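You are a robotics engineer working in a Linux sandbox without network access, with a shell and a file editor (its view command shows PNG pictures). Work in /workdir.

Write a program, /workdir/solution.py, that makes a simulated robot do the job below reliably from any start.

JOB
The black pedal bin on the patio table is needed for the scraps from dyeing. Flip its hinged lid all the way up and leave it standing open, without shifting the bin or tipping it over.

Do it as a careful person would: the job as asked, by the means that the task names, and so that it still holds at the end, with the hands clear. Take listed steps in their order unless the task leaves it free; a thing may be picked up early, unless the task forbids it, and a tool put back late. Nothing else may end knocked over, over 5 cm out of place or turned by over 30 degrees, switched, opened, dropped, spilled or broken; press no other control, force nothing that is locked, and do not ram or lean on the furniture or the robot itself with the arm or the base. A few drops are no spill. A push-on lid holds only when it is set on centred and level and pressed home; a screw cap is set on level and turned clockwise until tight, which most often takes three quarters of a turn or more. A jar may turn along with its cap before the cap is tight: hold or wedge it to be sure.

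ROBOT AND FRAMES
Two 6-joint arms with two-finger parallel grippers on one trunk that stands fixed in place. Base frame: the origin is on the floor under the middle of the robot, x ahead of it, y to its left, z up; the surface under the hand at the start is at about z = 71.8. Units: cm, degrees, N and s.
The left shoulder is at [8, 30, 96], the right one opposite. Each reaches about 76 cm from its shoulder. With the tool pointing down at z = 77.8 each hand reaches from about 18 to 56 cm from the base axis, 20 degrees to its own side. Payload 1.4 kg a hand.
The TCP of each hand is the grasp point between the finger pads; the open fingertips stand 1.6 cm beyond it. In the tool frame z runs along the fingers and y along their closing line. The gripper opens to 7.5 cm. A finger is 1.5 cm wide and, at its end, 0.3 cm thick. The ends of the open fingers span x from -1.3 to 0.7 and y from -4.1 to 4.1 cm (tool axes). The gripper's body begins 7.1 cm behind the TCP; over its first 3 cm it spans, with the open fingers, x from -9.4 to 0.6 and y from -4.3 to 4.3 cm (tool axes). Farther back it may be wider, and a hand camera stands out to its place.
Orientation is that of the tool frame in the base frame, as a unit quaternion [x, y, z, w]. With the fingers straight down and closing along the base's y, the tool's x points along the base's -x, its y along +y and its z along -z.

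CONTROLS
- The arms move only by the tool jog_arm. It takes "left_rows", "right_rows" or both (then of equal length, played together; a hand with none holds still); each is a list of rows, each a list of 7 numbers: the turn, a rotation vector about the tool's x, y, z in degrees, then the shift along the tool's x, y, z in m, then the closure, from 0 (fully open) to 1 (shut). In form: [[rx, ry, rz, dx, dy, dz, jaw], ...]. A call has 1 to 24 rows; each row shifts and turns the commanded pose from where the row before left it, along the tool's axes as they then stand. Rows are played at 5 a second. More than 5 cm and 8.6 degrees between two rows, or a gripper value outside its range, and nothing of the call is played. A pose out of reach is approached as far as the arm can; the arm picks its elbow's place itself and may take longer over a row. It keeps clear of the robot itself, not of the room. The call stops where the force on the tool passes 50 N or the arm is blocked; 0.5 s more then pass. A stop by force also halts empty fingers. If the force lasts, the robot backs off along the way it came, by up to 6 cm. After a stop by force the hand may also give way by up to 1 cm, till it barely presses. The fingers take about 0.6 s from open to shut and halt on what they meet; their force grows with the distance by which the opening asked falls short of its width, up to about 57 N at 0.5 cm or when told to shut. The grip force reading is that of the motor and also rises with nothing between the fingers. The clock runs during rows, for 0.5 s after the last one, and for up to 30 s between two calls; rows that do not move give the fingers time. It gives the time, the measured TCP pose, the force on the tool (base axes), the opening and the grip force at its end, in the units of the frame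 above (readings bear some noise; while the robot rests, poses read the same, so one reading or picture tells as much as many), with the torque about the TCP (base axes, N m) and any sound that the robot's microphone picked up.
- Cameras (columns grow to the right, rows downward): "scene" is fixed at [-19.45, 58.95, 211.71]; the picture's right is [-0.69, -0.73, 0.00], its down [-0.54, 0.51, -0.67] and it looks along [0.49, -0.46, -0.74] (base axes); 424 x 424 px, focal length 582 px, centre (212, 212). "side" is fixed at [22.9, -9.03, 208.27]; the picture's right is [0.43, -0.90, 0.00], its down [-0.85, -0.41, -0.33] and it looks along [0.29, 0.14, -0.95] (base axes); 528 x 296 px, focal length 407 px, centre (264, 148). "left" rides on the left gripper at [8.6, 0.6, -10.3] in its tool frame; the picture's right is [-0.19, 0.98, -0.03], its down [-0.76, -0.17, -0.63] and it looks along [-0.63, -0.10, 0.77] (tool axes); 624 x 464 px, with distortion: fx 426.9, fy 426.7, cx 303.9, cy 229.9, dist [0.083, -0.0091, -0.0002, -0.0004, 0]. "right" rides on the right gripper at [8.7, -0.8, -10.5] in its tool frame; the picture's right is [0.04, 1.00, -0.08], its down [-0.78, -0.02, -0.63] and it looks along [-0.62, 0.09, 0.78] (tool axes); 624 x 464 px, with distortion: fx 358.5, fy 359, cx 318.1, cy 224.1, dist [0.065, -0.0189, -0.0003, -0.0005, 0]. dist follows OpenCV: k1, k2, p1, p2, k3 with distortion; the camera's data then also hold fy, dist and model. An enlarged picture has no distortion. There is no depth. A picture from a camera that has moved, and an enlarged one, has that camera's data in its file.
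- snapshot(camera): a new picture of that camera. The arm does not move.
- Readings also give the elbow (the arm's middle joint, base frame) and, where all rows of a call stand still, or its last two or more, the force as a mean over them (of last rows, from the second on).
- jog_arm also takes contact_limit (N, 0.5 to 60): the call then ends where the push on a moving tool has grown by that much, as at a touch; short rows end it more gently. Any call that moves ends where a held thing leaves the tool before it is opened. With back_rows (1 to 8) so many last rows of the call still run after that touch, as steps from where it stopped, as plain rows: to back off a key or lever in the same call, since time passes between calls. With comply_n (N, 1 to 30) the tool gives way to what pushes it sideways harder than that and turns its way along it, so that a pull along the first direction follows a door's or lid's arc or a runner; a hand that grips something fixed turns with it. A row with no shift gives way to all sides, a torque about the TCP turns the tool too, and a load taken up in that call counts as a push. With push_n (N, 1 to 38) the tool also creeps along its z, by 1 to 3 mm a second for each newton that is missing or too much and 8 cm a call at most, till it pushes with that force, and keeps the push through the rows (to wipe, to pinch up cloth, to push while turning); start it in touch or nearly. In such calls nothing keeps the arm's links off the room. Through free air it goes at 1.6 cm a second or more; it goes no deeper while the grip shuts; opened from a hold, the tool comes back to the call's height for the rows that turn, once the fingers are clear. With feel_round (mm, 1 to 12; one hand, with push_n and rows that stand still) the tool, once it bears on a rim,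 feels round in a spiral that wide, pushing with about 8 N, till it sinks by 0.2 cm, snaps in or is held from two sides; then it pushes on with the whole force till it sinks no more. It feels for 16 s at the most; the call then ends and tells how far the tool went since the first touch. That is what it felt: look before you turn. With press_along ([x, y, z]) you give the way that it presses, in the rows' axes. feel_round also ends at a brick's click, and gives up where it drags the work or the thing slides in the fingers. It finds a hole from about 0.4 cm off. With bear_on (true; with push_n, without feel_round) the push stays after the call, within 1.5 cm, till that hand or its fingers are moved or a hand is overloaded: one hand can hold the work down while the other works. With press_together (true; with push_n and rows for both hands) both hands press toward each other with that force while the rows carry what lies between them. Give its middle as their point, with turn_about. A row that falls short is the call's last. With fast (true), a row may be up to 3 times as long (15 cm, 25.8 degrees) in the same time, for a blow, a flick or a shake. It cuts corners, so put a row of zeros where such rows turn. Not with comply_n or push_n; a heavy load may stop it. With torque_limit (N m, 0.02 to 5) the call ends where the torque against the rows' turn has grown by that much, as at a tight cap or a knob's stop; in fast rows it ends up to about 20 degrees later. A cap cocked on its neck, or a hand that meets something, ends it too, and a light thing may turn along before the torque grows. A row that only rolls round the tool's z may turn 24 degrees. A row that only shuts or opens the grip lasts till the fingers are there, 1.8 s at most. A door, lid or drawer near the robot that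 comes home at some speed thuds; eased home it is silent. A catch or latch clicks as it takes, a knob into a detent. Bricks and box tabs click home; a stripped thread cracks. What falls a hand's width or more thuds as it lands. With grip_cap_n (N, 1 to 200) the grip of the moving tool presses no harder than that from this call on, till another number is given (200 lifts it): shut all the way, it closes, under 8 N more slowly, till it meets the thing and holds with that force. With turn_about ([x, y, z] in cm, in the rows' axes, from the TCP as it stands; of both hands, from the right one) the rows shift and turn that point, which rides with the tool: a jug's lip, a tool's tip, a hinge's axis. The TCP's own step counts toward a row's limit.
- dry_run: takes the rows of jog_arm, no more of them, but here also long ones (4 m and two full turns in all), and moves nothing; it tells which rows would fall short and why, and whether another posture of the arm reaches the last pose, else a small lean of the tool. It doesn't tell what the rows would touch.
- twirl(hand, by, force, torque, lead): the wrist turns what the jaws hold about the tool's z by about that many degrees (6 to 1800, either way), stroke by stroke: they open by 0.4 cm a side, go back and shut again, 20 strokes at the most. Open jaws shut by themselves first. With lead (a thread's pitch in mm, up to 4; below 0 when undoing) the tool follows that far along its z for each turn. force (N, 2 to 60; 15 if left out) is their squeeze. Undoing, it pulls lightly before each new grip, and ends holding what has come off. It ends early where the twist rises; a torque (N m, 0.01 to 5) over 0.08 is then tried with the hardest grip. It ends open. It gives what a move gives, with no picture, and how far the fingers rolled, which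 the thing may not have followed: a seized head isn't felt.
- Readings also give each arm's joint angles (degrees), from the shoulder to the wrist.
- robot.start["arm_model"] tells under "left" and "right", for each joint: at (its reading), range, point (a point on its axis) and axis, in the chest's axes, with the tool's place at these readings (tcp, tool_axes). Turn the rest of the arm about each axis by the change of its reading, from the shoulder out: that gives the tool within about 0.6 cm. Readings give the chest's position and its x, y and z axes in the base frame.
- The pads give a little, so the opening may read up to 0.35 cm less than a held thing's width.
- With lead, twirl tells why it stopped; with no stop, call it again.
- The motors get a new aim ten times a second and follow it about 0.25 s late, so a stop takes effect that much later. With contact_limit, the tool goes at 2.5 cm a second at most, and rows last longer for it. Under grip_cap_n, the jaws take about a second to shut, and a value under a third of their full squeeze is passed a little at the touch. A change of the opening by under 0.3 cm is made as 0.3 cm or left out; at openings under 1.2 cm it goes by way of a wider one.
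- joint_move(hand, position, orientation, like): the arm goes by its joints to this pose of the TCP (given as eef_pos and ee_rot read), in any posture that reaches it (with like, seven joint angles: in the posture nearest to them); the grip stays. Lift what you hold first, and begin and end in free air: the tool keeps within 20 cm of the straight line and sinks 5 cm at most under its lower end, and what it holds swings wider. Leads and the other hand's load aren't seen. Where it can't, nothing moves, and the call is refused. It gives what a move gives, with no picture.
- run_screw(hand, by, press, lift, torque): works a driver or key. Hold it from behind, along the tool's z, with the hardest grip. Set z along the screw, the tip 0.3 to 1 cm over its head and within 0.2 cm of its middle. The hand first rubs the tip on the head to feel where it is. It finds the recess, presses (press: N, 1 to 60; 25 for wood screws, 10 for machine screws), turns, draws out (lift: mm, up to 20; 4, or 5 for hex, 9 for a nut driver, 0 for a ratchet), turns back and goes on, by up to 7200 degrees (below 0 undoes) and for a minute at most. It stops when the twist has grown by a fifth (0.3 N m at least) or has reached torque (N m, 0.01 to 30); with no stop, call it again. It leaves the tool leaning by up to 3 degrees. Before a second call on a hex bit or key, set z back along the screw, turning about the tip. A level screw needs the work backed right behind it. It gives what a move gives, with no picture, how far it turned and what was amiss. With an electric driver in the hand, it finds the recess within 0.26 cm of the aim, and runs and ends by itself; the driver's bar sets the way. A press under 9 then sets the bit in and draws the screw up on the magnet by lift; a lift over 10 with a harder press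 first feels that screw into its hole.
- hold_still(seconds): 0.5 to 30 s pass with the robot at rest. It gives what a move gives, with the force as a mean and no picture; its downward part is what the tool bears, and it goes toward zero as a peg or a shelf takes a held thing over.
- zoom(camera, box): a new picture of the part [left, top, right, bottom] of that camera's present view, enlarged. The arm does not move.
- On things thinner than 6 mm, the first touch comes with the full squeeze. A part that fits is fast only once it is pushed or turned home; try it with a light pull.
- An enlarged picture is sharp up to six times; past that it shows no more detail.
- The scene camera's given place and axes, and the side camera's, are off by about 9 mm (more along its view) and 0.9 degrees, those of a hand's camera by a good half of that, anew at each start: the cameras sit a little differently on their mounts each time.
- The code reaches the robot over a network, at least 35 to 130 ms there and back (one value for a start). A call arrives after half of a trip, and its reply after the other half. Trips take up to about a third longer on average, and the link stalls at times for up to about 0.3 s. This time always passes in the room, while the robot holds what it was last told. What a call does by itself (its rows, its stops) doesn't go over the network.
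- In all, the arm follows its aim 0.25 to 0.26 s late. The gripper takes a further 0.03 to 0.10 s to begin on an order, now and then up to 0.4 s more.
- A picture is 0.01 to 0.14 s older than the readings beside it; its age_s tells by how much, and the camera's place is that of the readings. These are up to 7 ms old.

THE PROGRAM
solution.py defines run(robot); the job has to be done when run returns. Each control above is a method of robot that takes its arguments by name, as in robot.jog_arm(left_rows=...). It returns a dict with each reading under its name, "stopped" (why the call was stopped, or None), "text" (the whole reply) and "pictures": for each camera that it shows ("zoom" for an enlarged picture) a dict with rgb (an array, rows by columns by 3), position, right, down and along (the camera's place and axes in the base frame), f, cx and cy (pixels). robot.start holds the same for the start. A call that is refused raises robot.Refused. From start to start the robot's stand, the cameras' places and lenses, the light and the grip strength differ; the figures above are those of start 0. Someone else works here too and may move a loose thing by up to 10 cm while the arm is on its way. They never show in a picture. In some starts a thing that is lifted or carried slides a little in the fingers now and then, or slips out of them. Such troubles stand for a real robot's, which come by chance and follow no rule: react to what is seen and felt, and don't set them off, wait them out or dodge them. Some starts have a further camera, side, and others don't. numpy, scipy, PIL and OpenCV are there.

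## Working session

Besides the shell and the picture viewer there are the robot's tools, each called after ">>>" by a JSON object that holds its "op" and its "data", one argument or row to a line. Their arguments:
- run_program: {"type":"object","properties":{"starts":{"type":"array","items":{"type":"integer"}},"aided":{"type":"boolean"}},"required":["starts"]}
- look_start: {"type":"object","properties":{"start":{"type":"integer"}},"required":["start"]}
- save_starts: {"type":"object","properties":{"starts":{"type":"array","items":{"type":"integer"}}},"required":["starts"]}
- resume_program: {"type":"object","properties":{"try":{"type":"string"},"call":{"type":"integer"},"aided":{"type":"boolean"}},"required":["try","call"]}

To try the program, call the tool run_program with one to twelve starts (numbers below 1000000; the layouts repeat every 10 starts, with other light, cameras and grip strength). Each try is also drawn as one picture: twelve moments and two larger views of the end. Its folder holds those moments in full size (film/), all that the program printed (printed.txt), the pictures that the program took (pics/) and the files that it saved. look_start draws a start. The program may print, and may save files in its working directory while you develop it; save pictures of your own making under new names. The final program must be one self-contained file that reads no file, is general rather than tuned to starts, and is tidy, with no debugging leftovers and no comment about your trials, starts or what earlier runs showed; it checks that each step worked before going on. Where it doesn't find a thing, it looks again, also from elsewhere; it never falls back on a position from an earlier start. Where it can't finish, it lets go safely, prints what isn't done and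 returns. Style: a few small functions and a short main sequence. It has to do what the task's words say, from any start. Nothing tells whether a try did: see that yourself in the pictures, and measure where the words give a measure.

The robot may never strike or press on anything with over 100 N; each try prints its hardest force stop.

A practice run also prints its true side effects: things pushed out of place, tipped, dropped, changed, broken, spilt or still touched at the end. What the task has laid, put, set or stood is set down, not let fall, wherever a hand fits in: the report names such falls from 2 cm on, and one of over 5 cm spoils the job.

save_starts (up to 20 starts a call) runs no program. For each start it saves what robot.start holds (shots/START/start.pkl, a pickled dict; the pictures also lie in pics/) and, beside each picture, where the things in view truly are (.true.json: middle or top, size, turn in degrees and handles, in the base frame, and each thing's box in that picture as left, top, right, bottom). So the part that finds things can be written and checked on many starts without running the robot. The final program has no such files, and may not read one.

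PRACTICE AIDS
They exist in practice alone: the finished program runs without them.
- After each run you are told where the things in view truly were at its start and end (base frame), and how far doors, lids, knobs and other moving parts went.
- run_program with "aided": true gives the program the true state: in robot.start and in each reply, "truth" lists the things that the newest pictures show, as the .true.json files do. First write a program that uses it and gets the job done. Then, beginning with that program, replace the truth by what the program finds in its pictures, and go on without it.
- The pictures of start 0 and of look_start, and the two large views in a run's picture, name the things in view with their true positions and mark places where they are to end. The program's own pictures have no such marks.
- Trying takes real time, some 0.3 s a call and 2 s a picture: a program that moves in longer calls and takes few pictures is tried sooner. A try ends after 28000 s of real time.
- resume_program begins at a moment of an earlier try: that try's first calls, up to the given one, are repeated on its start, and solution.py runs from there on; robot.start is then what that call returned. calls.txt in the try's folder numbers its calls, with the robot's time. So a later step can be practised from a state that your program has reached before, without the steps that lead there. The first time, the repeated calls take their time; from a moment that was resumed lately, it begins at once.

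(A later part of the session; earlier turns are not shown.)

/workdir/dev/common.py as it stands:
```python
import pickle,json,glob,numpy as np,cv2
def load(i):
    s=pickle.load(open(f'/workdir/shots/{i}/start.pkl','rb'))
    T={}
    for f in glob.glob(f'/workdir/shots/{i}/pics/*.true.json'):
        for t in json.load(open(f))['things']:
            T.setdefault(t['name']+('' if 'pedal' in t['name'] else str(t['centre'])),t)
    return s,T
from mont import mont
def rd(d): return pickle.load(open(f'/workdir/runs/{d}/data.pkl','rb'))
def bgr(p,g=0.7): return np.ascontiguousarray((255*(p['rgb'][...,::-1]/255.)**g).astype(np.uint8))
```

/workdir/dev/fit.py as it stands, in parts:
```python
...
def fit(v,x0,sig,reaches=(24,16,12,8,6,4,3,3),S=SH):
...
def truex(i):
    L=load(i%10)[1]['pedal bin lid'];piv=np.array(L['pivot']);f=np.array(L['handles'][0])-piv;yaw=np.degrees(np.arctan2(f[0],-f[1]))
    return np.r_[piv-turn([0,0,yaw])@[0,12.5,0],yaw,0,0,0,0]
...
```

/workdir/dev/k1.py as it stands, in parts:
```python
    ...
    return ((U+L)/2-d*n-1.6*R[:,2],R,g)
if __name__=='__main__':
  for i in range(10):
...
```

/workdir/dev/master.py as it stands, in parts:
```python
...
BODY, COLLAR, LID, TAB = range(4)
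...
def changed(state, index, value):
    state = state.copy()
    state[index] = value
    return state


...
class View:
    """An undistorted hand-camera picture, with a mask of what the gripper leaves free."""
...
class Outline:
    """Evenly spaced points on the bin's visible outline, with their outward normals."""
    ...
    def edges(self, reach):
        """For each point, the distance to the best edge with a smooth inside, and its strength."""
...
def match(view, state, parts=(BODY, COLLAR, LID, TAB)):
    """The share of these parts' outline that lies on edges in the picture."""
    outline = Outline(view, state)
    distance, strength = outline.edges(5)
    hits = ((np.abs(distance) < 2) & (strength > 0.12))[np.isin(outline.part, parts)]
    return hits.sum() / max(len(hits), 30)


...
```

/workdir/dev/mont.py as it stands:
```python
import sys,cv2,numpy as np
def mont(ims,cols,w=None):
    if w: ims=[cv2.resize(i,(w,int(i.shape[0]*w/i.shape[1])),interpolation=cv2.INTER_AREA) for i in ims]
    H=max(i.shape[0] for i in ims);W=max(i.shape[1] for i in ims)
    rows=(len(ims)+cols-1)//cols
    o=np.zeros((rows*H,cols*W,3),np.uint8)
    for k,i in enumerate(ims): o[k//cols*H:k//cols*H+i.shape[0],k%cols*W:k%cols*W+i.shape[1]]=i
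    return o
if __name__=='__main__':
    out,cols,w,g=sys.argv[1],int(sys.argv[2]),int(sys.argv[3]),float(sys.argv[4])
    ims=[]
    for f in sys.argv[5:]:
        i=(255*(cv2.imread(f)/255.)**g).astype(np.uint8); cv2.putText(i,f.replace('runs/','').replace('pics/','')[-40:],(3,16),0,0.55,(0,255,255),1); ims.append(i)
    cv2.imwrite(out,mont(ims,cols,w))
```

View /workdir/runs/009_start28/film.png

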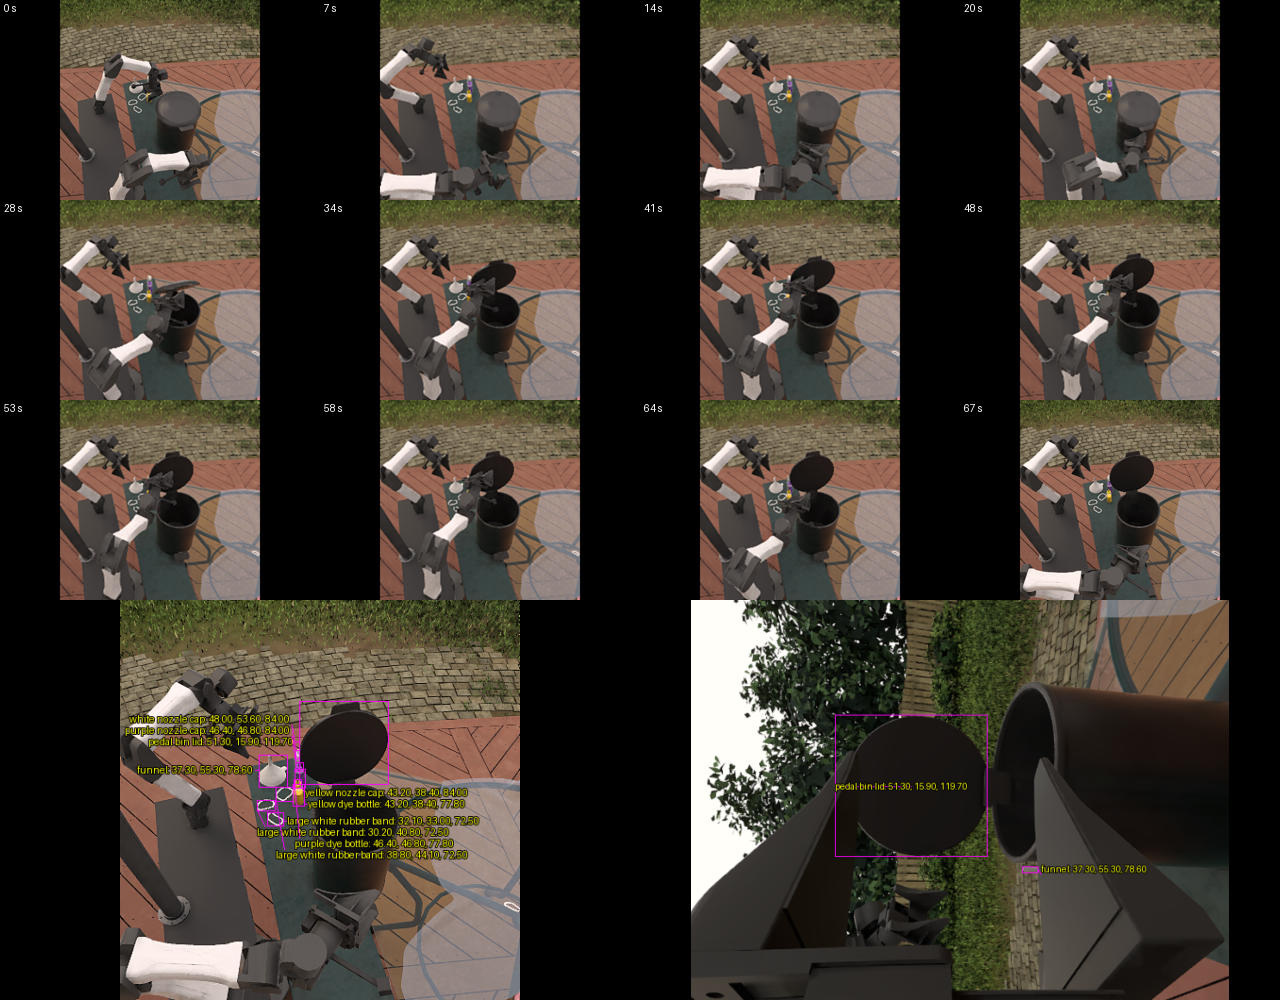

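>>> {"op": "run_program", "data": {
  "starts": [20,21,22,23,24,25,26,27,29],
  "aided": true
}}

```text
start 20: the program ran to its end; ended at 63 s after 40 calls; force stops 0; side effects: none; picture: runs/010_start20/film.png
truly, at the start (base frame, cm): pedal bin lid middle [55.2, 7.5, 108.1], turned to -0.0 degrees (shut 0.0, open 94.0); yellow nozzle cap middle [47.0, 44.8, 83.4], turned -81.0 degrees; large white rubber band middle [36.0, 39.0, 71.9], its own corners [[33.6, 41.3, 71.9], [35.9, 36.0, 71.9], [38.9, 37.0, 71.9], [35.9, 42.1, 71.9]], 100% lying open; yellow dye bottle middle [47.0, 44.8, 77.3], turned -81.0 degrees; purple nozzle cap middle [49.1, 51.7, 83.4], turned 25.0 degrees; large white rubber band middle [33.9, 46.8, 71.9], its own corners [[31.3, 44.8, 71.9], [37.1, 45.4, 71.9], [35.7, 49.0, 71.9], [31.5, 48.6, 71.9]], 100% lying open; purple dye bottle middle [49.1, 51.7, 77.3], turned 25.0 degrees; large white rubber band middle [42.4, 50.4, 71.9], its own corners [[41.9, 53.5, 71.9], [39.2, 49.1, 71.9], [42.4, 47.3, 71.9], [46.0, 51.5, 71.9]], 100% lying open; pedal bin middle [55.2, 7.6, 89.0], turned -1.0 degrees; pedal middle [54.9, -7.4, 75.7], turned to -0.0 degrees (shut 0.0, open 6.0); funnel middle [39.3, 62.3, 78.0], turned 25.0 degrees; white nozzle cap middle [56.9, 62.1, 83.4], turned -127.0 degrees; empty squeeze bottle middle [56.9, 62.1, 77.3], turned -127.0 degrees; torn card hang tab middle [75.2, -42.5, 72.7], its own corners [[72.8, -38.6, 72.3], [71.6, -44.3, 72.3], [78.0, -47.9, 72.0], [79.5, -40.4, 72.0]], 100% lying open
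truly, at the end (base frame, cm): pedal bin lid middle [55.7, 22.5, 119.2], turned to 94.0 degrees (shut 0.0, open 94.0); purple nozzle cap middle [49.1, 51.7, 83.4], turned 25.0 degrees; large white rubber band middle [36.0, 39.0, 71.9], its own corners [[33.6, 41.3, 71.9], [35.9, 36.0, 71.9], [38.9, 37.0, 71.9], [35.9, 42.1, 71.9]], 100% lying open; large white rubber band middle [33.9, 46.8, 71.9], its own corners [[31.3, 44.8, 71.9], [37.1, 45.4, 71.9], [35.7, 49.0, 71.9], [31.5, 48.6, 71.9]], 100% lying open
truly, parts that move: pedal bin lid turns from 0 (shut) to 94 (open) degrees: -0 at the start, -0 to 94 on the way, 94 at the end; pedal turns from 0 (shut) to 6 (open) degrees: -0 at the start, -0 to -0 on the way, -0 at the end
The lid stands at 94.9 degrees; the bin moved 0.09 cm.

start 21: the program ran to its end; ended at 62 s after 42 calls; force stops 0; side effects: none; picture: runs/010_start21/film.png
truly, at the start (base frame, cm): pedal bin lid middle [50.2, 3.2, 107.7], turned to -0.0 degrees (shut 0.0, open 94.0); yellow nozzle cap middle [40.5, 40.1, 83.0], turned -79.0 degrees; yellow dye bottle middle [40.5, 40.1, 76.8], turned -79.0 degrees; large white rubber band middle [29.8, 34.0, 71.4], its own corners [[27.2, 36.1, 71.4], [29.8, 30.9, 71.4], [32.7, 32.0, 71.4], [29.6, 37.0, 71.4]], 100% lying open; purple nozzle cap middle [42.6, 49.5, 83.0], turned 12.0 degrees; purple dye bottle middle [42.6, 49.5, 76.8], turned 12.0 degrees; large white rubber band middle [35.6, 45.5, 71.4], its own corners [[35.0, 48.7, 71.4], [32.5, 44.1, 71.4], [35.8, 42.5, 71.4], [39.3, 46.8, 71.4]], 100% lying open; pedal middle [50.5, -11.7, 75.2], turned to -0.0 degrees (shut 0.0, open 6.0); funnel middle [32.9, 55.7, 77.6], turned -3.0 degrees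; pedal bin middle [50.2, 3.3, 88.6], turned 1.0 degrees; white nozzle cap middle [48.0, 59.4, 83.0], turned -57.0 degrees; empty squeeze bottle middle [48.0, 59.4, 76.8], turned -57.0 degrees; torn card hang tab middle [72.1, -46.0, 72.3], its own corners [[69.5, -42.2, 71.8], [68.6, -47.9, 71.8], [75.2, -51.2, 71.6], [76.3, -43.7, 71.6]], 100% lying open
truly, at the end (base frame, cm): pedal bin lid middle [50.0, 18.2, 118.7], turned to 94.0 degrees (shut 0.0, open 94.0); yellow nozzle cap middle [40.5, 40.1, 83.0], turned -79.0 degrees; purple nozzle cap middle [42.6, 49.5, 83.0], turned 12.0 degrees; yellow dye bottle middle [40.5, 40.1, 76.8], turned -79.0 degrees; large white rubber band middle [29.8, 34.0, 71.4], its own corners [[27.2, 36.1, 71.4], [29.8, 30.9, 71.4], [32.7, 32.0, 71.4], [29.6, 37.0, 71.4]], 100% lying open; large white rubber band middle [27.3, 41.6, 71.4], its own corners [[24.8, 39.6, 71.4], [30.5, 40.4, 71.4], [29.0, 43.9, 71.4], [24.9, 43.3, 71.4]], 100% lying open; purple dye bottle middle [42.6, 49.5, 76.8], turned 12.0 degrees; funnel middle [32.9, 55.7, 77.6], turned -3.0 degrees
truly, parts that move: pedal bin lid turns from 0 (shut) to 94 (open) degrees: -0 at the start, -0 to 94 on the way, 94 at the end; pedal turns from 0 (shut) to 6 (open) degrees: -0 at the start, -0 to -0 on the way, -0 at the end
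The lid stands at 94.6 degrees; the bin moved 0.10 cm.

start 22: the program ran to its end; ended at 62 s after 42 calls; force stops 0; side effects: none; picture: runs/010_start22/film.png
truly, at the start (base frame, cm): pedal bin lid middle [53.9, 3.1, 108.9], turned to -0.0 degrees (shut 0.0, open 94.0); yellow nozzle cap middle [49.4, 41.0, 84.3], turned -87.0 degrees; large white rubber band middle [37.8, 36.4, 72.7], its own corners [[35.6, 38.8, 72.7], [37.5, 33.3, 72.7], [40.5, 34.0, 72.7], [38.1, 39.4, 72.7]], 100% lying open; yellow dye bottle middle [49.4, 41.0, 78.1], turned -87.0 degrees; large white rubber band middle [36.5, 44.3, 72.7], its own corners [[33.7, 42.6, 72.7], [39.5, 42.6, 72.7], [38.5, 46.3, 72.7], [34.3, 46.3, 72.7]], 100% lying open; large white rubber band middle [45.3, 47.0, 72.7], its own corners [[45.1, 50.2, 72.7], [42.0, 46.1, 72.7], [45.0, 44.0, 72.7], [49.0, 47.8, 72.7]], 100% lying open; purple nozzle cap middle [59.3, 43.7, 84.3], turned 29.0 degrees; pedal middle [52.1, -11.7, 76.5], turned to -0.0 degrees (shut 0.0, open 6.0); purple dye bottle middle [59.3, 43.7, 78.1], turned 29.0 degrees; funnel middle [41.9, 59.0, 78.9], turned 3.0 degrees; pedal bin middle [53.9, 3.2, 89.9], turned -7.0 degrees; white nozzle cap middle [61.2, 58.6, 84.3], turned -66.0 degrees; empty squeeze bottle middle [61.2, 58.6, 78.1], turned -66.0 degrees; torn card hang tab middle [68.8, -48.6, 73.6], its own corners [[66.8, -44.5, 73.1], [65.1, -50.1, 73.1], [71.1, -54.3, 72.9], [73.3, -47.0, 72.9]], 100% lying open; pink nozzle cap middle [78.6, -50.6, 84.3], turned -97.0 degrees
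truly, at the end (base frame, cm): pedal bin lid middle [55.9, 18.1, 120.0], turned to 94.0 degrees (shut 0.0, open 94.0); yellow nozzle cap middle [49.4, 41.0, 84.3], turned -87.0 degrees; large white rubber band middle [37.8, 36.4, 72.7], its own corners [[35.6, 38.8, 72.7], [37.5, 33.3, 72.7], [40.5, 34.0, 72.7], [38.1, 39.4, 72.7]], 100% lying open; yellow dye bottle middle [49.4, 41.0, 78.1], turned -87.0 degrees; large white rubber band middle [36.5, 44.3, 72.7], its own corners [[33.7, 42.6, 72.7], [39.5, 42.6, 72.7], [38.5, 46.3, 72.7], [34.3, 46.3, 72.7]], 100% lying open
truly, parts that move: pedal bin lid turns from 0 (shut) to 94 (open) degrees: -0 at the start, -0 to 94 on the way, 94 at the end; pedal turns from 0 (shut) to 6 (open) degrees: -0 at the start, -0 to -0 on the way, -0 at the end
The lid stands at 95.2 degrees; the bin moved 0.33 cm.

start 23: the program ran to its end; ended at 62 s after 40 calls; force stops 0; side effects: none; picture: runs/010_start23/film.png
truly, at the start (base frame, cm): pedal bin lid middle [54.5, 5.2, 108.5], turned to -0.0 degrees (shut 0.0, open 94.0); yellow nozzle cap middle [42.8, 41.6, 83.8], turned -76.0 degrees; yellow dye bottle middle [42.8, 41.6, 77.7], turned -76.0 degrees; large white rubber band middle [32.4, 34.8, 72.3], its own corners [[29.7, 36.8, 72.3], [32.6, 31.8, 72.3], [35.4, 33.0, 72.3], [32.0, 37.9, 72.3]], 100% lying open; large white rubber band middle [29.5, 42.3, 72.3], its own corners [[27.1, 40.2, 72.3], [32.8, 41.3, 72.3], [31.1, 44.8, 72.3], [27.0, 43.9, 72.3]], 100% lying open; purple nozzle cap middle [48.9, 50.8, 83.8], turned -7.0 degrees; large white rubber band middle [37.6, 46.7, 72.3], its own corners [[36.8, 49.8, 72.3], [34.6, 45.1, 72.3], [38.0, 43.7, 72.3], [41.2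, 48.2, 72.3]], 100% lying open; pedal middle [55.6, -9.6, 76.1], turned to -0.0 degrees (shut 0.0, open 6.0); pedal bin middle [54.5, 5.3, 89.4], turned 4.0 degrees; white nozzle cap middle [49.7, 58.5, 83.8], turned -28.0 degrees; funnel middle [33.6, 57.5, 78.4], turned 6.0 degrees; empty squeeze bottle middle [49.7, 58.5, 77.7], turned -28.0 degrees; torn card hang tab middle [79.1, -42.6, 73.2], its own corners [[76.3, -39.0, 72.7], [75.7, -44.8, 72.7], [82.4, -47.7, 72.4], [83.2, -40.2, 72.4]], 100% lying open
truly, at the end (base frame, cm): pedal bin lid middle [53.4, 20.1, 119.6], turned to 94.0 degrees (shut 0.0, open 94.0); purple nozzle cap middle [48.9, 50.8, 83.8], turned -7.0 degrees; large white rubber band middle [32.4, 34.8, 72.3], its own corners [[29.7, 36.8, 72.3], [32.6, 31.8, 72.3], [35.4, 33.0, 72.3], [32.0, 37.9, 72.3]], 100% lying open; large white rubber band middle [29.5, 42.3, 72.3], its own corners [[27.1, 40.2, 72.3], [32.8, 41.3, 72.3], [31.1, 44.8, 72.3], [27.0, 43.9, 72.3]], 100% lying open; large white rubber band middle [37.6, 46.7, 72.3], its own corners [[36.8, 49.8, 72.3], [34.6, 45.1, 72.3], [38.0, 43.7, 72.3], [41.2, 48.2, 72.3]], 100% lying open
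truly, parts that move: pedal bin lid turns from 0 (shut) to 94 (open) degrees: -0 at the start, -0 to 94 on the way, 94 at the end; pedal turns from 0 (shut) to 6 (open) degrees: -0 at the start, -0 to -0 on the way, -0 at the end
The lid stands at 93.8 degrees; the bin moved 0.04 cm.

start 24: the program ran to its end; ended at 65 s after 42 calls; force stops 0; side effects: none; picture: runs/010_start24/film.png
truly, at the start (base frame, cm): pedal bin lid middle [57.3, 9.2, 109.1], turned to -0.0 degrees (shut 0.0, open 94.0); yellow nozzle cap middle [47.5, 46.1, 84.4], turned -79.0 degrees; large white rubber band middle [36.7, 39.9, 72.8], its own corners [[34.2, 42.0, 72.8], [36.8, 36.8, 72.8], [39.7, 38.0, 72.8], [36.5, 42.9, 72.8]], 100% lying open; yellow dye bottle middle [47.5, 46.1, 78.2], turned -79.0 degrees; large white rubber band middle [34.3, 47.5, 72.8], its own corners [[31.7, 45.5, 72.8], [37.5, 46.3, 72.8], [36.0, 49.9, 72.8], [31.8, 49.2, 72.8]], 100% lying open; purple nozzle cap middle [53.2, 50.7, 84.4], turned -16.0 degrees; large white rubber band middle [42.6, 51.5, 72.8], its own corners [[41.9, 54.6, 72.8], [39.4, 50.1, 72.8], [42.8, 48.4, 72.8], [46.2, 52.8, 72.8]], 100% lying open; purple dye bottle middle [53.2, 50.7, 78.2], turned -16.0 degrees; pedal bin middle [57.3, 9.3, 90.0], turned 1.0 degrees; pedal middle [57.6, -5.7, 76.6], turned to -0.0 degrees (shut 0.0, open 6.0); white nozzle cap middle [53.9, 59.5, 84.4], turned -45.0 degrees; empty squeeze bottle middle [53.9, 59.5, 78.2], turned -45.0 degrees; funnel middle [38.9, 63.9, 79.0], turned 28.0 degrees; torn card hang tab middle [79.3, -39.9, 73.7], its own corners [[76.7, -36.2, 73.2], [75.8, -41.9, 73.2], [82.4, -45.2, 73.0], [83.5, -37.7, 73.0]], 100% lying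 open
truly, at the end (base frame, cm): pedal bin lid middle [57.0, 24.2, 120.1], turned to 94.0 degrees (shut 0.0, open 94.0); yellow nozzle cap middle [47.5, 46.1, 84.4], turned -79.0 degrees; large white rubber band middle [36.7, 39.9, 72.8], its own corners [[34.2, 42.0, 72.8], [36.8, 36.8, 72.8], [39.7, 38.0, 72.8], [36.5, 42.9, 72.8]], 100% lying open; purple nozzle cap middle [53.2, 50.7, 84.4], turned -16.0 degrees; large white rubber band middle [34.3, 47.5, 72.8], its own corners [[31.7, 45.5, 72.8], [37.5, 46.3, 72.8], [36.0, 49.9, 72.8], [31.8, 49.2, 72.8]], 100% lying open
truly, parts that move: pedal bin lid turns from 0 (shut) to 94 (open) degrees: -0 at the start, -0 to 94 on the way, 94 at the end; pedal turns from 0 (shut) to 6 (open) degrees: -0 at the start, -0 to -0 on the way, -0 at the end
The lid stands at 92.9 degrees; the bin moved 0.15 cm.

start 25: the program ran to its end; ended at 64 s after 42 calls; force stops 0; side effects: none; picture: runs/010_start25/film.png
truly, at the start (base frame, cm): pedal bin lid middle [59.4, 9.0, 109.0], turned to -0.0 degrees (shut 0.0, open 94.0); large white rubber band middle [39.7, 40.3, 72.7], its own corners [[37.3, 42.5, 72.7], [39.7, 37.2, 72.7], [42.6, 38.2, 72.7], [39.6, 43.3, 72.7]], 100% lying open; yellow nozzle cap middle [50.7, 46.1, 84.3], turned -80.0 degrees; yellow dye bottle middle [50.7, 46.1, 78.1], turned -80.0 degrees; large white rubber band middle [37.5, 48.0, 72.7], its own corners [[34.9, 46.0, 72.7], [40.7, 46.7, 72.7], [39.3, 50.2, 72.7], [35.1, 49.7, 72.7]], 100% lying open; large white rubber band middle [45.9, 51.7, 72.7], its own corners [[45.4, 54.8, 72.7], [42.8, 50.4, 72.7], [46.0, 48.6, 72.7], [49.6, 52.8, 72.7]], 100% lying open; pedal bin middle [59.4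, 9.1, 89.9], turned 0.0 degrees; purple nozzle cap middle [60.4, 51.5, 84.3], turned 21.0 degrees; purple dye bottle middle [60.4, 51.5, 78.1], turned 21.0 degrees; pedal middle [59.3, -5.9, 76.5], turned to -0.0 degrees (shut 0.0, open 6.0); funnel middle [41.3, 63.2, 78.9], turned 10.0 degrees; white nozzle cap middle [53.4, 62.8, 84.3], turned -130.0 degrees; empty squeeze bottle middle [53.4, 62.8, 78.1], turned -130.0 degrees; torn card hang tab middle [80.0, -40.8, 73.6], its own corners [[77.5, -36.9, 73.1], [76.4, -42.6, 73.1], [82.9, -46.1, 72.9], [84.3, -38.6, 72.9]], 100% lying open
truly, at the end (base frame, cm): pedal bin lid middle [59.5, 23.9, 120.0], turned to 94.0 degrees (shut 0.0, open 94.0); yellow nozzle cap middle [50.7, 46.1, 84.3], turned -80.0 degrees; large white rubber band middle [37.5, 48.0, 72.7], its own corners [[34.9, 46.0, 72.7], [40.7, 46.7, 72.7], [39.3, 50.2, 72.7], [35.1, 49.7, 72.7]], 100% lying open
truly, parts that move: pedal bin lid turns from 0 (shut) to 94 (open) degrees: -0 at the start, -0 to 94 on the way, 94 at the end; pedal turns from 0 (shut) to 6 (open) degrees: -0 at the start, -0 to -0 on the way, -0 at the end
The lid stands at 98.4 degrees; the bin moved 0.09 cm.

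start 26: the program ran to its end; ended at 63 s after 42 calls; force stops 0; side effects: none; picture: runs/010_start26/film.png
truly, at the start (base frame, cm): pedal bin lid middle [58.5, 11.8, 107.8], turned to -0.0 degrees (shut 0.0, open 94.0); yellow nozzle cap middle [45.8, 47.7, 83.1], turned -74.0 degrees; large white rubber band middle [35.6, 40.7, 71.6], its own corners [[32.9, 42.6, 71.6], [35.9, 37.6, 71.6], [38.7, 39.0, 71.6], [35.1, 43.7, 71.6]], 100% lying open; yellow dye bottle middle [45.8, 47.7, 76.9], turned -74.0 degrees; purple nozzle cap middle [51.2, 53.6, 83.1], turned 21.0 degrees; pedal bin middle [58.5, 11.9, 88.7], turned 6.0 degrees; large white rubber band middle [40.5, 52.7, 71.6], its own corners [[39.6, 55.8, 71.6], [37.5, 51.1, 71.6], [40.9, 49.7, 71.6], [44.0, 54.3, 71.6]], 100% lying open; purple dye bottle middle [51.2, 53.6, 76.9], turned 21.0 degrees; pedal middle [60.1, -3.1, 75.4], turned to -0.0 degrees (shut 0.0, open 6.0); funnel middle [34.6, 63.7, 77.7], turned 16.0 degrees; white nozzle cap middle [45.5, 68.1, 83.1], turned -137.0 degrees; empty squeeze bottle middle [45.5, 68.1, 76.9], turned -137.0 degrees
truly, at the end (base frame, cm): pedal bin lid middle [57.1, 26.6, 118.8], turned to 94.0 degrees (shut 0.0, open 94.0); yellow nozzle cap middle [45.8, 47.7, 83.1], turned -74.0 degrees; large white rubber band middle [35.6, 40.7, 71.6], its own corners [[32.9, 42.6, 71.6], [35.9, 37.6, 71.6], [38.7, 39.0, 71.6], [35.1, 43.7, 71.6]], 100% lying open; purple nozzle cap middle [51.2, 53.6, 83.1], turned 21.0 degrees
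truly, parts that move: pedal bin lid turns from 0 (shut) to 94 (open) degrees: -0 at the start, -0 to 94 on the way, 94 at the end; pedal turns from 0 (shut) to 6 (open) degrees: -0 at the start, -0 to -0 on the way, -0 at the end
The lid stands at 93.1 degrees; the bin moved 0.08 cm.

start 27: the program ran to its end; ended at 86 s after 56 calls; force stops 0; side effects: none; picture: runs/010_start27/film.png
truly, at the start (base frame, cm): pedal bin lid middle [50.7, 10.9, 108.4], turned to -0.0 degrees (shut 0.0, open 94.0); yellow nozzle cap middle [40.4, 47.7, 83.7], turned -78.0 degrees; yellow dye bottle middle [40.4, 47.7, 77.5], turned -78.0 degrees; large white rubber band middle [29.7, 41.4, 72.1], its own corners [[27.1, 43.5, 72.1], [29.8, 38.3, 72.1], [32.7, 39.5, 72.1], [29.5, 44.4, 72.1]], 100% lying open; pedal bin middle [50.7, 11.0, 89.3], turned 2.0 degrees; purple nozzle cap middle [50.8, 54.9, 83.7], turned -4.0 degrees; large white rubber band middle [27.2, 49.0, 72.1], its own corners [[24.6, 46.9, 72.1], [30.4, 47.8, 72.1], [28.8, 51.3, 72.1], [24.7, 50.6, 72.1]], 100% lying open; large white rubber band middle [35.4, 53.0, 72.1], its own corners [[34.7, 56.2, 72.1], [32.3, 51.6, 72.1], [35.6, 50.0, 72.1], [39.0, 54.4, 72.1]], 100% lying open; purple dye bottle middle [50.8, 54.9, 77.5], turned -4.0 degrees; pedal middle [51.2, -3.9, 75.9], turned to -0.0 degrees (shut 0.0, open 6.0); funnel middle [30.3, 64.4, 78.3], turned 12.0 degrees; white nozzle cap middle [41.0, 67.9, 83.7], turned -86.0 degrees; torn card hang tab middle [73.4, -37.8, 73.0], its own corners [[70.7, -34.1, 72.5], [69.9, -39.9, 72.5], [76.5, -43.1, 72.3], [77.6, -35.5, 72.3]], 100% lying open; empty squeeze bottle middle [41.0, 67.9, 77.5], turned -86.0 degrees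; pink nozzle cap middle [83.3, -38.2, 83.7], turned -88.0 degrees
truly, at the end (base frame, cm): pedal bin lid middle [50.2, 25.9, 119.4], turned to 94.0 degrees (shut 0.0, open 94.0); yellow nozzle cap middle [40.4, 47.7, 83.7], turned -78.0 degrees; yellow dye bottle middle [40.4, 47.7, 77.5], turned -78.0 degrees; large white rubber band middle [29.7, 41.4, 72.1], its own corners [[27.1, 43.5, 72.1], [29.8, 38.3, 72.1], [32.7, 39.5, 72.1], [29.5, 44.4, 72.1]], 100% lying open; purple nozzle cap middle [50.8, 54.9, 83.7], turned -4.0 degrees; large white rubber band middle [27.2, 49.0, 72.1], its own corners [[24.6, 46.9, 72.1], [30.4, 47.8, 72.1], [28.8, 51.3, 72.1], [24.7, 50.6, 72.1]], 100% lying open; pedal bin middle [50.6, 11.1, 89.3], turned 2.0 degrees
truly, parts that move: pedal bin lid turns from 0 (shut) to 94 (open) degrees: -0 at the start, -0 to 94 on the way, 94 at the end; pedal turns from 0 (shut) to 6 (open) degrees: -0 at the start, -0 to -0 on the way, -0 at the end
The lid stands at 106.8 degrees; the bin moved 0.08 cm.

start 29: the program ran to its end; ended at 66 s after 44 calls; force stops 0; side effects: none; picture: runs/010_start29/film.png
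truly, at the start (base frame, cm): pedal bin lid middle [51.1, 6.3, 108.1], turned to -0.0 degrees (shut 0.0, open 94.0); yellow nozzle cap middle [43.8, 43.8, 83.5], turned -83.0 degrees; yellow dye bottle middle [43.8, 43.8, 77.3], turned -83.0 degrees; large white rubber band middle [39.3, 49.5, 71.9], its own corners [[38.8, 52.7, 71.9], [36.0, 48.3, 71.9], [39.2, 46.4, 71.9], [42.9, 50.5, 71.9]], 100% lying open; pedal middle [50.5, -8.6, 75.7], turned to -0.0 degrees (shut 0.0, open 6.0); pedal bin middle [51.1, 6.4, 89.0], turned -3.0 degrees; purple nozzle cap middle [53.7, 56.5, 83.5], turned -19.0 degrees; purple dye bottle middle [53.7, 56.5, 77.3], turned -19.0 degrees; funnel middle [37.4, 60.5, 78.0], turned -16.0 degrees; white nozzle cap middle [49.6, 62.1, 83.5], turned -102.0 degrees; empty squeeze bottle middle [49.6, 62.1, 77.3], turned -102.0 degrees; torn card hang tab middle [70.0, -44.1, 72.8], its own corners [[67.6, -40.2, 72.3], [66.3, -45.9, 72.3], [72.7, -49.6, 72.0], [74.3, -42.1, 72.0]], 100% lying open; pink nozzle cap middle [79.8, -45.3, 83.5], turned -93.0 degrees; pink dye bottle middle [79.9, -45.3, 77.3], turned -93.0 degrees
truly, at the end (base frame, cm): pedal bin lid middle [52.1, 21.6, 119.2], turned to 94.0 degrees (shut 0.0, open 94.0); yellow nozzle cap middle [43.8, 43.8, 83.5], turned -83.0 degrees; yellow dye bottle middle [43.8, 43.8, 77.3], turned -83.0 degrees
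truly, parts that move: pedal bin lid turns from 0 (shut) to 94 (open) degrees: -0 at the start, -0 to 94 on the way, 94 at the end; pedal turns from 0 (shut) to 6 (open) degrees: -0 at the start, -0 to -0 on the way, -0 at the end
The lid stands at 92.0 degrees; the bin moved 0.63 cm.
```

```bash
cd /workdir; cat > dev/lg.py <<'E'
import sys,re,glob
for f in sorted(glob.glob(f'/workdir/runs/{sys.argv[1]}*/log.txt')):
    o=[]
    for l in open(f):
        m=re.search(r'measure \(.*?\) (\S+) (\S+) true (\S+)',l)
        if m: o.append(f"{m[1]}"+(f"({m[3]})" if m[3]!='None' else '')+(f"s{m[2]}" if float(m[2])>.015 else ''))
        else:
            m=re.search(r'see (None|\[.*?\] (\[.*?\]))',l)
            if m:o.append('see'+(m[2] or 'None').replace(' ',''))
    print(f.split('/')[-2],' '.join(o))
E
python3 dev/lg.py 010
```

```text
010_start20 see[0.82,0.95,1.0] see[0.99,0.95,1.0] -0.3(-0.0) 30.1(28.6) 54.9(54.1) 82.6(82.7) -2.9(82.7) 84.8(84.9)s0.02 86.5(86.5) 88.4(88.1) 90.4(89.5) 91.7(91.1) 93.9(93.5) 94.8(94.0) 94.2(94.0)s0.10 94.9(94.0)s0.09
010_start21 see[1.0,0.88,1.0] see[0.99,0.93,1.0] 0.2(-0.0) 30.2(29.4) 54.2(53.1) 81.9(81.1) -2.5(81.1) 84.1(83.3) 85.7(85.0) 87.4(86.7) 89.0(88.4) 90.9(90.3) 92.3(91.9) 94.6(94.0) 94.7(94.0) 94.6(94.0)s0.10 94.6(94.0)s0.10
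010_start22 see[0.96,0.97,1.0] see[0.98,0.97,1.0] -0.0(-0.0) 29.2(28.2) 53.8(53.1) 81.0(80.6) -2.6(80.6) 83.5(82.9) 85.4(84.8) 86.8(86.3) 88.3(87.5) 90.3(89.2) 92.3(91.2) 94.1(93.2) 95.1(94.0)s0.06 95.1(94.0)s0.33 95.2(94.0)s0.33
010_start23 see[0.98,0.88,1.0] see[0.97,0.95,1.0] 0.1(-0.0) 29.9(29.2) 55.0(54.3) 82.8(83.1) -2.5(83.1) 85.0(85.2) 86.5(86.7) 88.3(88.5) 89.7(89.9) 91.8(92.0) 93.8(94.0) 93.8(94.0) 93.8(94.0)s0.03 93.8(94.0)s0.04
010_start24 see[0.95,0.89,1.0] see[0.96,0.99,1.0] -0.1(-0.0) 27.9(27.7) 54.3(53.6) 80.2(81.3) 1.0(81.3) 83.1(84.0) 85.0(86.1) 87.0(88.0) 88.3(89.4) 89.7(90.8) 91.4(92.6) 92.8(94.0) 92.8(94.0)s0.05 92.9(94.0)s0.16 92.9(94.0)s0.15
010_start25 see[1.0,0.95,1.0] see[0.97,0.95,1.0] -0.1(-0.0) 29.1(28.0) 56.8(53.7) 84.5(81.1) -0.2(81.1) 87.0(83.4) 88.9(85.3) 90.5(86.9) 91.9(88.2) 93.8(89.9) 95.5(91.5) 97.3(93.5) 98.2(94.0) 98.3(94.0)s0.10 98.4(94.0)s0.09
010_start26 see[0.88,0.95,0.97] see[1.0,0.94,1.0] -0.1(-0.0) 30.0(28.3) 53.7(53.2) 81.1(81.8) -3.3(81.8) 82.9(83.6) 84.4(85.3) 86.2(86.9) 87.9(88.7) 89.1(89.9) 90.7(91.6) 93.0(94.0) 93.0(94.0)s0.03 93.0(94.0)s0.07 93.1(94.0)s0.08
010_start27 see[0.98,0.86,1.0] see[0.99,0.98,1.0] -0.2(-0.0) 32.1(27.8) 1.6(53.9) see[0.98,0.89,1.0] see[1.0,0.9,1.0] -0.1(-0.0) 32.4(28.1) 55.4(53.4) 89.7(82.3) 1.5(82.3) 90.2(84.4) 35.3(86.4) 1.4(87.8) 94.8(89.2) 97.5(90.7) 105.5(92.9) 106.3(94.0) 106.5(94.0)s0.02 106.5(94.0)s0.08 106.8(94.0)s0.08
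010_start29 see[0.94,0.96,1.0] see[0.99,0.95,1.0] -0.3(-0.0) 29.6(28.4) 54.2(53.6) 76.6(81.0) 3.0(81.0) 78.4(83.0) 80.3(84.8) 84.2(86.1) 86.0(88.0) 85.3(90.0) 88.7(91.7)s0.02 91.3(94.0) 91.8(94.0)s0.03 89.4(94.0)s0.29 90.2(94.0)s0.65 92.0(94.0)s0.63
```

```bash
cd /workdir/dev; cat > f1.py <<'E'
import sys,time,glob
from common import *
import master as s
from master import *
np.set_printoptions(precision=1,suppress=True,linewidth=170)
def V(d): return s.View(d['pic'],d['pose'],d['m'])
def draw2(v,x,g=.6):
    im=bgr({'rgb':v.rgb},g);o=s.Outline(v,x);d,w=o.edges(5)
    for p,a,b in zip(o.at,d,w): cv2.circle(im,tuple(p.round().astype(int)),1,(0,255,255) if abs(a)<2 and b>.12 else (0,0,255),-1)
    return im
if __name__=='__main__':
    ims=[]
    for r in ('010_start25','010_start27','010_start29'):
        D=rd(r);x=D[4]['state'];print(x,D[2]['pic']['f'])
        ims+=[draw2(V(D[2]),x),draw2(V(D[6]),changed(x,4,53.5)),draw2(V(D[-1]),changed(x,4,94))]
    cv2.imwrite('m.png',mont(ims,3,540))
E
python3 f1.py
```

```text
[ 61.2   8.5 110.6  -1.3   0.   -0.8  -6.6   0.8] 427.1
[ 51.9   9.3 111.8   3.1   0.   -9.9  -3.6  -0.3] 452.6
[ 52.3   6.8 105.5  -4.1   0.    4.4  -0.4   1.5] 437.8
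```

View /workdir/dev/m.png

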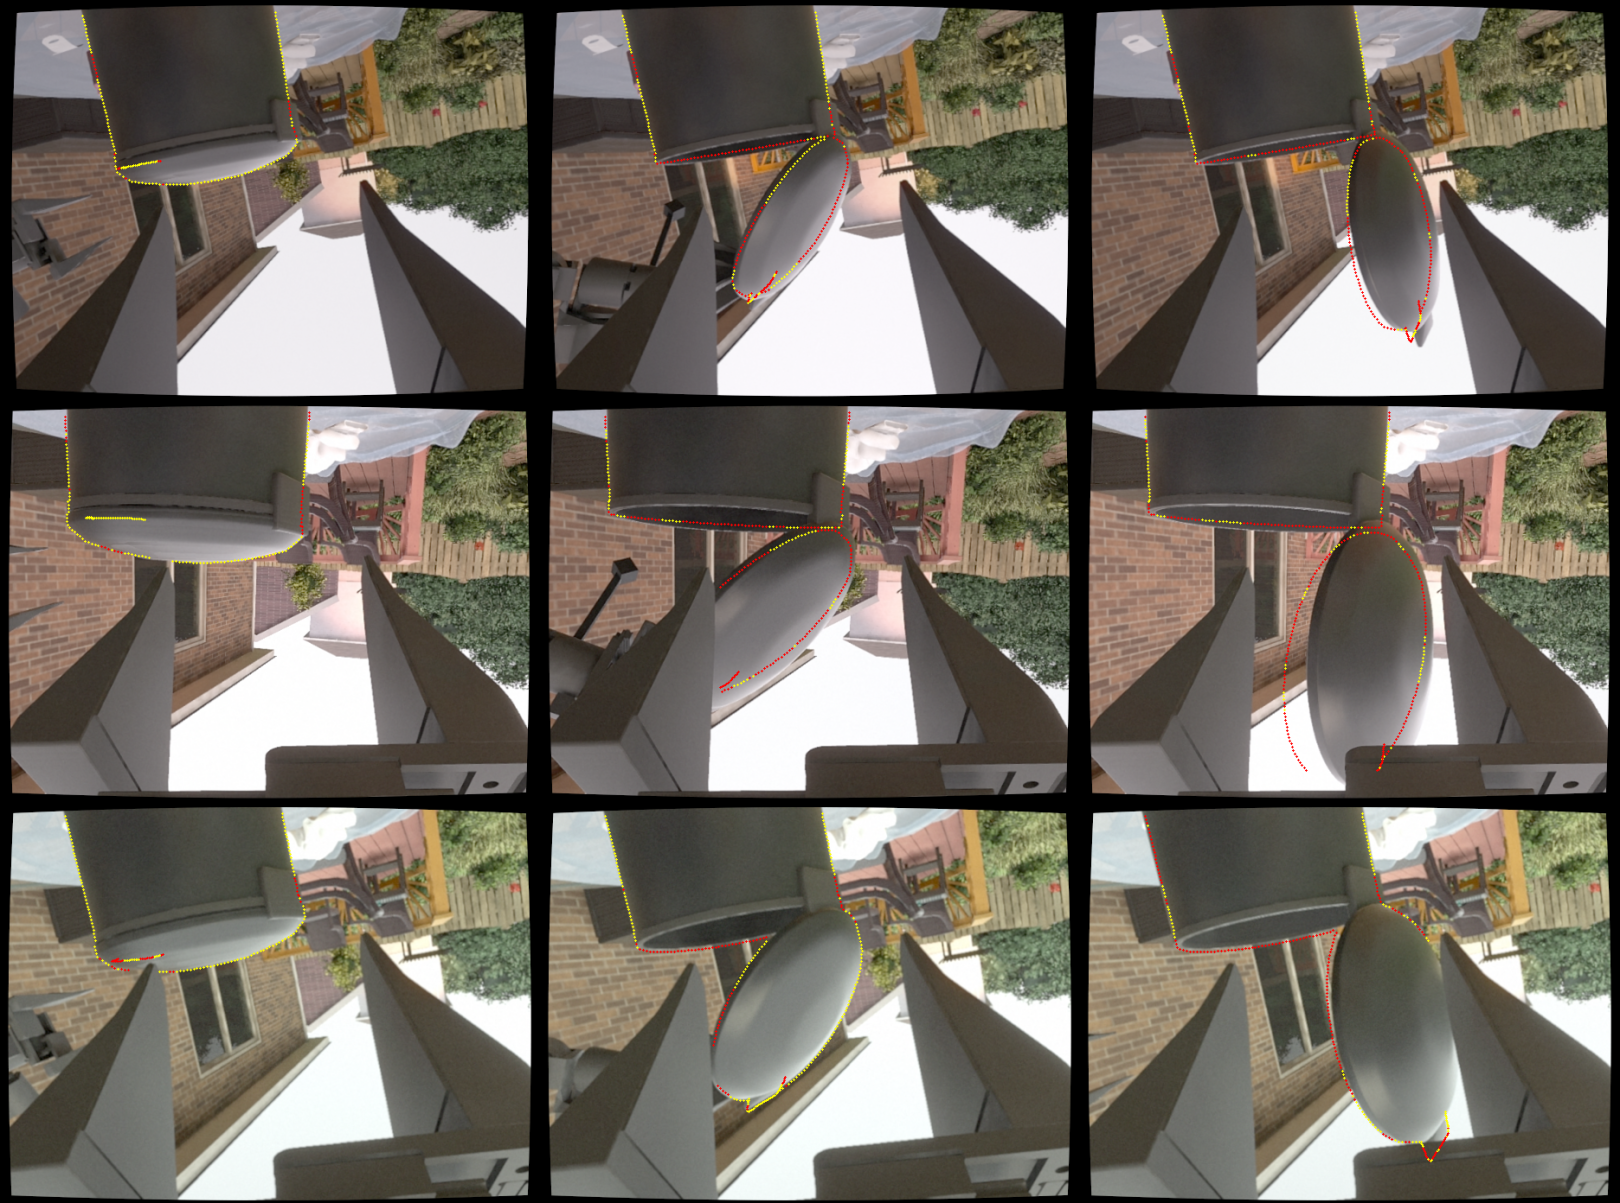

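```bash
cd /workdir/dev; cat > f2.py <<'E'
from f1 import *
from fit import truex
R=['009_start28']+[f'010_start{i}' for i in (20,21,22,23,24,25,26,27,29)]
DD={r:rd(r) for r in R}
VV={r:{k:V(d) for k,d in enumerate(D) if d['side']=='left'} for r,D in DD.items()}
def tr(d): return d['truth']['pedal bin lid']['now']
def ev(sp0,sp1,reaches,starts,verbose=False):
    out=[]
    for r,D in DD.items():
        v=VV[r][2];x=D[1]['state']
        st=[fit(v,np.r_[x[:5],0,a,b],sp0) for a in (-3,0,3) for b in (-3,0,3)]
        y=max(st,key=lambda q:match(v,q,(BODY,LID)))
        e=[];ms=[]
        for k in list(VV[r])[::-2]:
            if tr(D[k])>75:
                w=VV[r][k];z=max([fit(w,changed(y,4,a),sp1,reaches) for a in starts],key=lambda q:match(w,q,[LID]))
                e.append(z[4]-tr(D[k]));ms.append(match(w,z,[LID]))
        if verbose: print(r,y-truex(int(r[9:])),'%.2f'%match(v,y,(BODY,LID)),np.array(e),'%.2f'%min(ms))
        out.append((np.mean(e),np.ptp(e)))
    out=np.array(out);print(sp0,sp1,'bias',out[:,0],'ptp',out[:,1])
if __name__=='__main__':
    ev([.3,.3,.15,0,0,1,1,1],[.5,.5,.2,3,6,0,0,0],(12,8,6,4,3),(80,88,96),True)
    ev([.3,.3,.15,0,0,1,1,1],[.5,.5,.5,3,6,1,1,0],(12,8,6,4,3),(80,88,96))
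    ev([.3,.3,.15,0,0,1,1,1],[.2,.2,.1,1,6,.2,.2,0],(12,8,6,4,3),(80,88,96))
    ev([.3,.3,0,0,0,1,1,1],[.2,.2,.1,1,6,0,0,0],(12,8,6,4,3),(80,88,96))
    ev([.3,.3,0,0,0,1,1,1],[.5,.5,.2,3,6,0,0,0],(12,8,6,4,3),(80,88,96),True)
E
time python3 f2.py
```

```text
009_start28 [ 0.57  0.62 -0.7  -0.43  0.    0.11  3.75  1.2 ] 0.95 [-1.83 -1.62 -1.93 -1.94 -2.21 -2.34 -2.36] 0.70
010_start20 [ 0.81 -0.67  0.86  0.62  0.   -0.19 -1.84 -1.51] 0.91 [1.38 1.23 1.24 1.25 0.45 0.38] 0.63
010_start21 [ 0.05 -0.49  1.47 -0.18  0.   -1.8  -0.36  0.02] 0.96 [1.43 1.52 1.43 1.45 1.47 1.25] 0.68
010_start22 [ 1.19 -0.27 -0.47 -0.98  0.    0.9  -3.99  1.58] 0.93 [0.89 0.83 0.88 0.48 0.42 0.33] 0.82
010_start23 [-0.01  0.03  0.81  1.24  0.    0.2   0.33  0.74] 0.99 [0.3  0.32 0.27 0.28 0.28 0.27] 0.81
010_start24 [ 0.72  0.25  0.   -0.52  0.   -3.55 -3.78  4.27] 0.86 [0.59 0.4  0.27 0.31 0.23 0.18] 0.95
010_start25 [ 0.97  0.43 -0.18 -0.88  0.    2.4  -2.94  1.09] 0.86 [0.25 0.23 0.1  0.12 0.17 0.19] 0.87
010_start26 [ 0.06  0.8   0.27 -0.79  0.   -1.22  3.1   1.16] 0.91 [-0.91 -0.97 -0.89 -0.8  -0.91 -0.64] 0.84
010_start27 [ 0.08  0.5   0.15  1.12  0.    0.44  0.25 -0.21] 0.54 [-4.12 -3.18 -3.67 -8.6  -8.28 -4.95] 0.57
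010_start29 [ 1.08 -0.69  0.54 -1.51  0.    1.75 -1.67  0.68] 0.85 [1.93 1.76 1.77 1.43 1.44 1.42 1.38] 0.72
[0.3, 0.3, 0.15, 0, 0, 1, 1, 1] [0.5, 0.5, 0.2, 3, 6, 0, 0, 0] bias [-2.03  0.99  1.42  0.64  0.29  0.33  0.18 -0.85 -5.47  1.59] ptp [0.75 1.   0.27 0.56 0.05 0.41 0.14 0.34 5.43 0.55]
[0.3, 0.3, 0.15, 0, 0, 1, 1, 1] [0.5, 0.5, 0.5, 3, 6, 1, 1, 0] bias [ 0.67  0.38  0.7   0.94  0.51  0.46  0.36 -0.08 -1.42  1.12] ptp [0.21 2.33 0.11 0.27 0.11 0.25 0.15 0.22 2.45 0.24]
[0.3, 0.3, 0.15, 0, 0, 1, 1, 1] [0.2, 0.2, 0.1, 1, 6, 0.2, 0.2, 0] bias [-1.19  1.35  1.22  0.86  0.48  0.39  0.24 -0.27 -5.84  1.25] ptp [2.36 1.4  0.22 0.47 0.28 0.35 0.17 0.31 4.32 0.26]
[0.3, 0.3, 0, 0, 0, 1, 1, 1] [0.2, 0.2, 0.1, 1, 6, 0, 0, 0] bias [-1.48  1.44  1.73  0.64  0.5   0.67  0.16 -0.87 -4.01  1.33] ptp [0.74 0.9  0.38 0.53 0.45 0.59 0.15 0.35 7.36 0.53]
009_start28 [ 0.69  0.94 -1.03 -0.43  0.    0.17  4.42  1.83] 0.94 [-1.38 -1.31 -1.46 -1.61 -2.06 -2.07 -2.01] 0.64
010_start20 [ 0.88 -0.73  1.08  0.62  0.   -0.39 -2.1  -1.51] 0.92 [1.56 1.4  1.39 1.42 0.86 0.66] 0.61
010_start21 [ 0.1  -0.56  1.66 -0.18  0.   -2.08 -0.46  0.04] 0.96 [1.77 1.86 1.78 1.78 1.75 1.51] 0.66
010_start22 [ 1.19 -0.26 -0.5  -0.98  0.    0.92 -3.97  1.58] 0.93 [0.86 0.81 0.86 0.45 0.38 0.28] 0.84
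010_start23 [-0.2  -0.26  0.97  1.24  0.    0.06  0.14  0.21] 0.99 [0.44 0.45 0.42 0.42 0.41 0.4 ] 0.81
010_start24 [ 0.77  0.21  0.21 -0.52  0.   -3.87 -3.94  4.34] 0.87 [1.   0.8  0.66 0.72 0.57 0.38] 0.90
010_start25 [ 0.8   0.16 -0.15 -0.88  0.    2.39 -3.01  0.61] 0.86 [0.22 0.21 0.09 0.1  0.13 0.16] 0.87
010_start26 [ 0.04  0.81  0.24 -0.79  0.   -1.19  3.13  1.16] 0.91 [-0.97 -1.04 -0.94 -0.85 -0.95 -0.68] 0.83
010_start27 [-0.15  0.13  0.36  1.12  0.    0.04  0.02 -1.02] 0.53 [-3.42 -3.51 -3.2  -0.97 -8.01 -4.66] 0.58
010_start29 [ 1.08 -0.68  0.5  -1.51  0.    1.93 -1.75  0.61] 0.87 [1.63 1.5  1.5  1.12 1.16 1.14 1.13] 0.74
[0.3, 0.3, 0, 0, 0, 1, 1, 1] [0.5, 0.5, 0.2, 3, 6, 0, 0, 0] bias [-1.7   1.22  1.74  0.61  0.42  0.69  0.15 -0.9  -3.96  1.31] ptp [0.76 0.9  0.35 0.58 0.05 0.62 0.13 0.36 7.04 0.51]
real	1m39.170s
user	1m38.649s
sys	0m1.836s
```

```bash
cd /workdir/dev; cat > f3.py <<'E'
from f1 import *
from fit import truex
D=rd('010_start27');v=V(D[2]);x=D[1]['state'];print(x,truex(27),v.eye,{k:a for k,a in D[2]['pic'].items() if k!='rgb'})
st=[fit(v,np.r_[x[:5],0,a,b],[.3,.3,.15,0,0,1,1,1]) for a in (-3,0,3) for b in (-3,0,3)]
for q in st: print(q-truex(27),match(v,q,(BODY,LID)))
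y=max(st,key=lambda q:match(v,q,(BODY,LID)))
w=V(D[-1]);z=fit(w,changed(y,4,94),[1,1,1,3,6,2,2,2],(24,16,12,8,6,4,3,3,3));print(z-truex(27))
cv2.imwrite('m.png',mont([draw2(v,y),draw2(w,z)],2,800))
E
python3 f3.py
```

```text
[ 50.13  11.92 107.26   3.09   0.     1.94   1.22   0.  ] [ 50.63  11.01 106.9    1.97   0.     0.     0.     0.  ] [ 16.43  38.38 111.59] {'position': array([ 16.43,  38.38, 111.59]), 'right': array([0.49, 0.87, 0.06]), 'down': array([-0.13,  0.01,  0.99]), 'along': array([ 0.86, -0.49,  0.12]), 'f': 452.6, 'cx': 300.7, 'cy': 242.6, 'fy': 452.1, 'dist': array([ 0.1 , -0.03,  0.  , -0.  ,  0.  ]), 'model': 'radial', 'age_s': 0.102}
[-0.22  0.27  0.31  1.12  0.    0.79 -0.52 -1.31] 0.48854961832061067
[ 0.05  0.58  0.27  1.12  0.    0.77 -0.41 -0.48] 0.48854961832061067
[ 0.27  0.85  0.25  1.12  0.    0.7  -0.28  0.26] 0.48484848484848486
[-0.21  0.25  0.16  1.12  0.    0.68 -0.06 -1.15] 0.5114503816793893
[ 0.08  0.5   0.15  1.12  0.    0.44  0.25 -0.21] 0.5384615384615384
[0.31 0.76 0.12 1.12 0.   0.39 0.34 0.45] 0.5307692307692308
[-0.17  0.16  0.03  1.12  0.    0.33  0.65 -0.92] 0.5307692307692308
[ 0.02  0.44  0.01  1.12  0.    0.32  0.67 -0.29] 0.5153846153846153
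[0.29 0.76 0.01 1.12 0.   0.35 0.65 0.47] 0.5267175572519084
[-0.73  0.88  0.54  1.05 97.33 -4.32  2.59  0.36]
```

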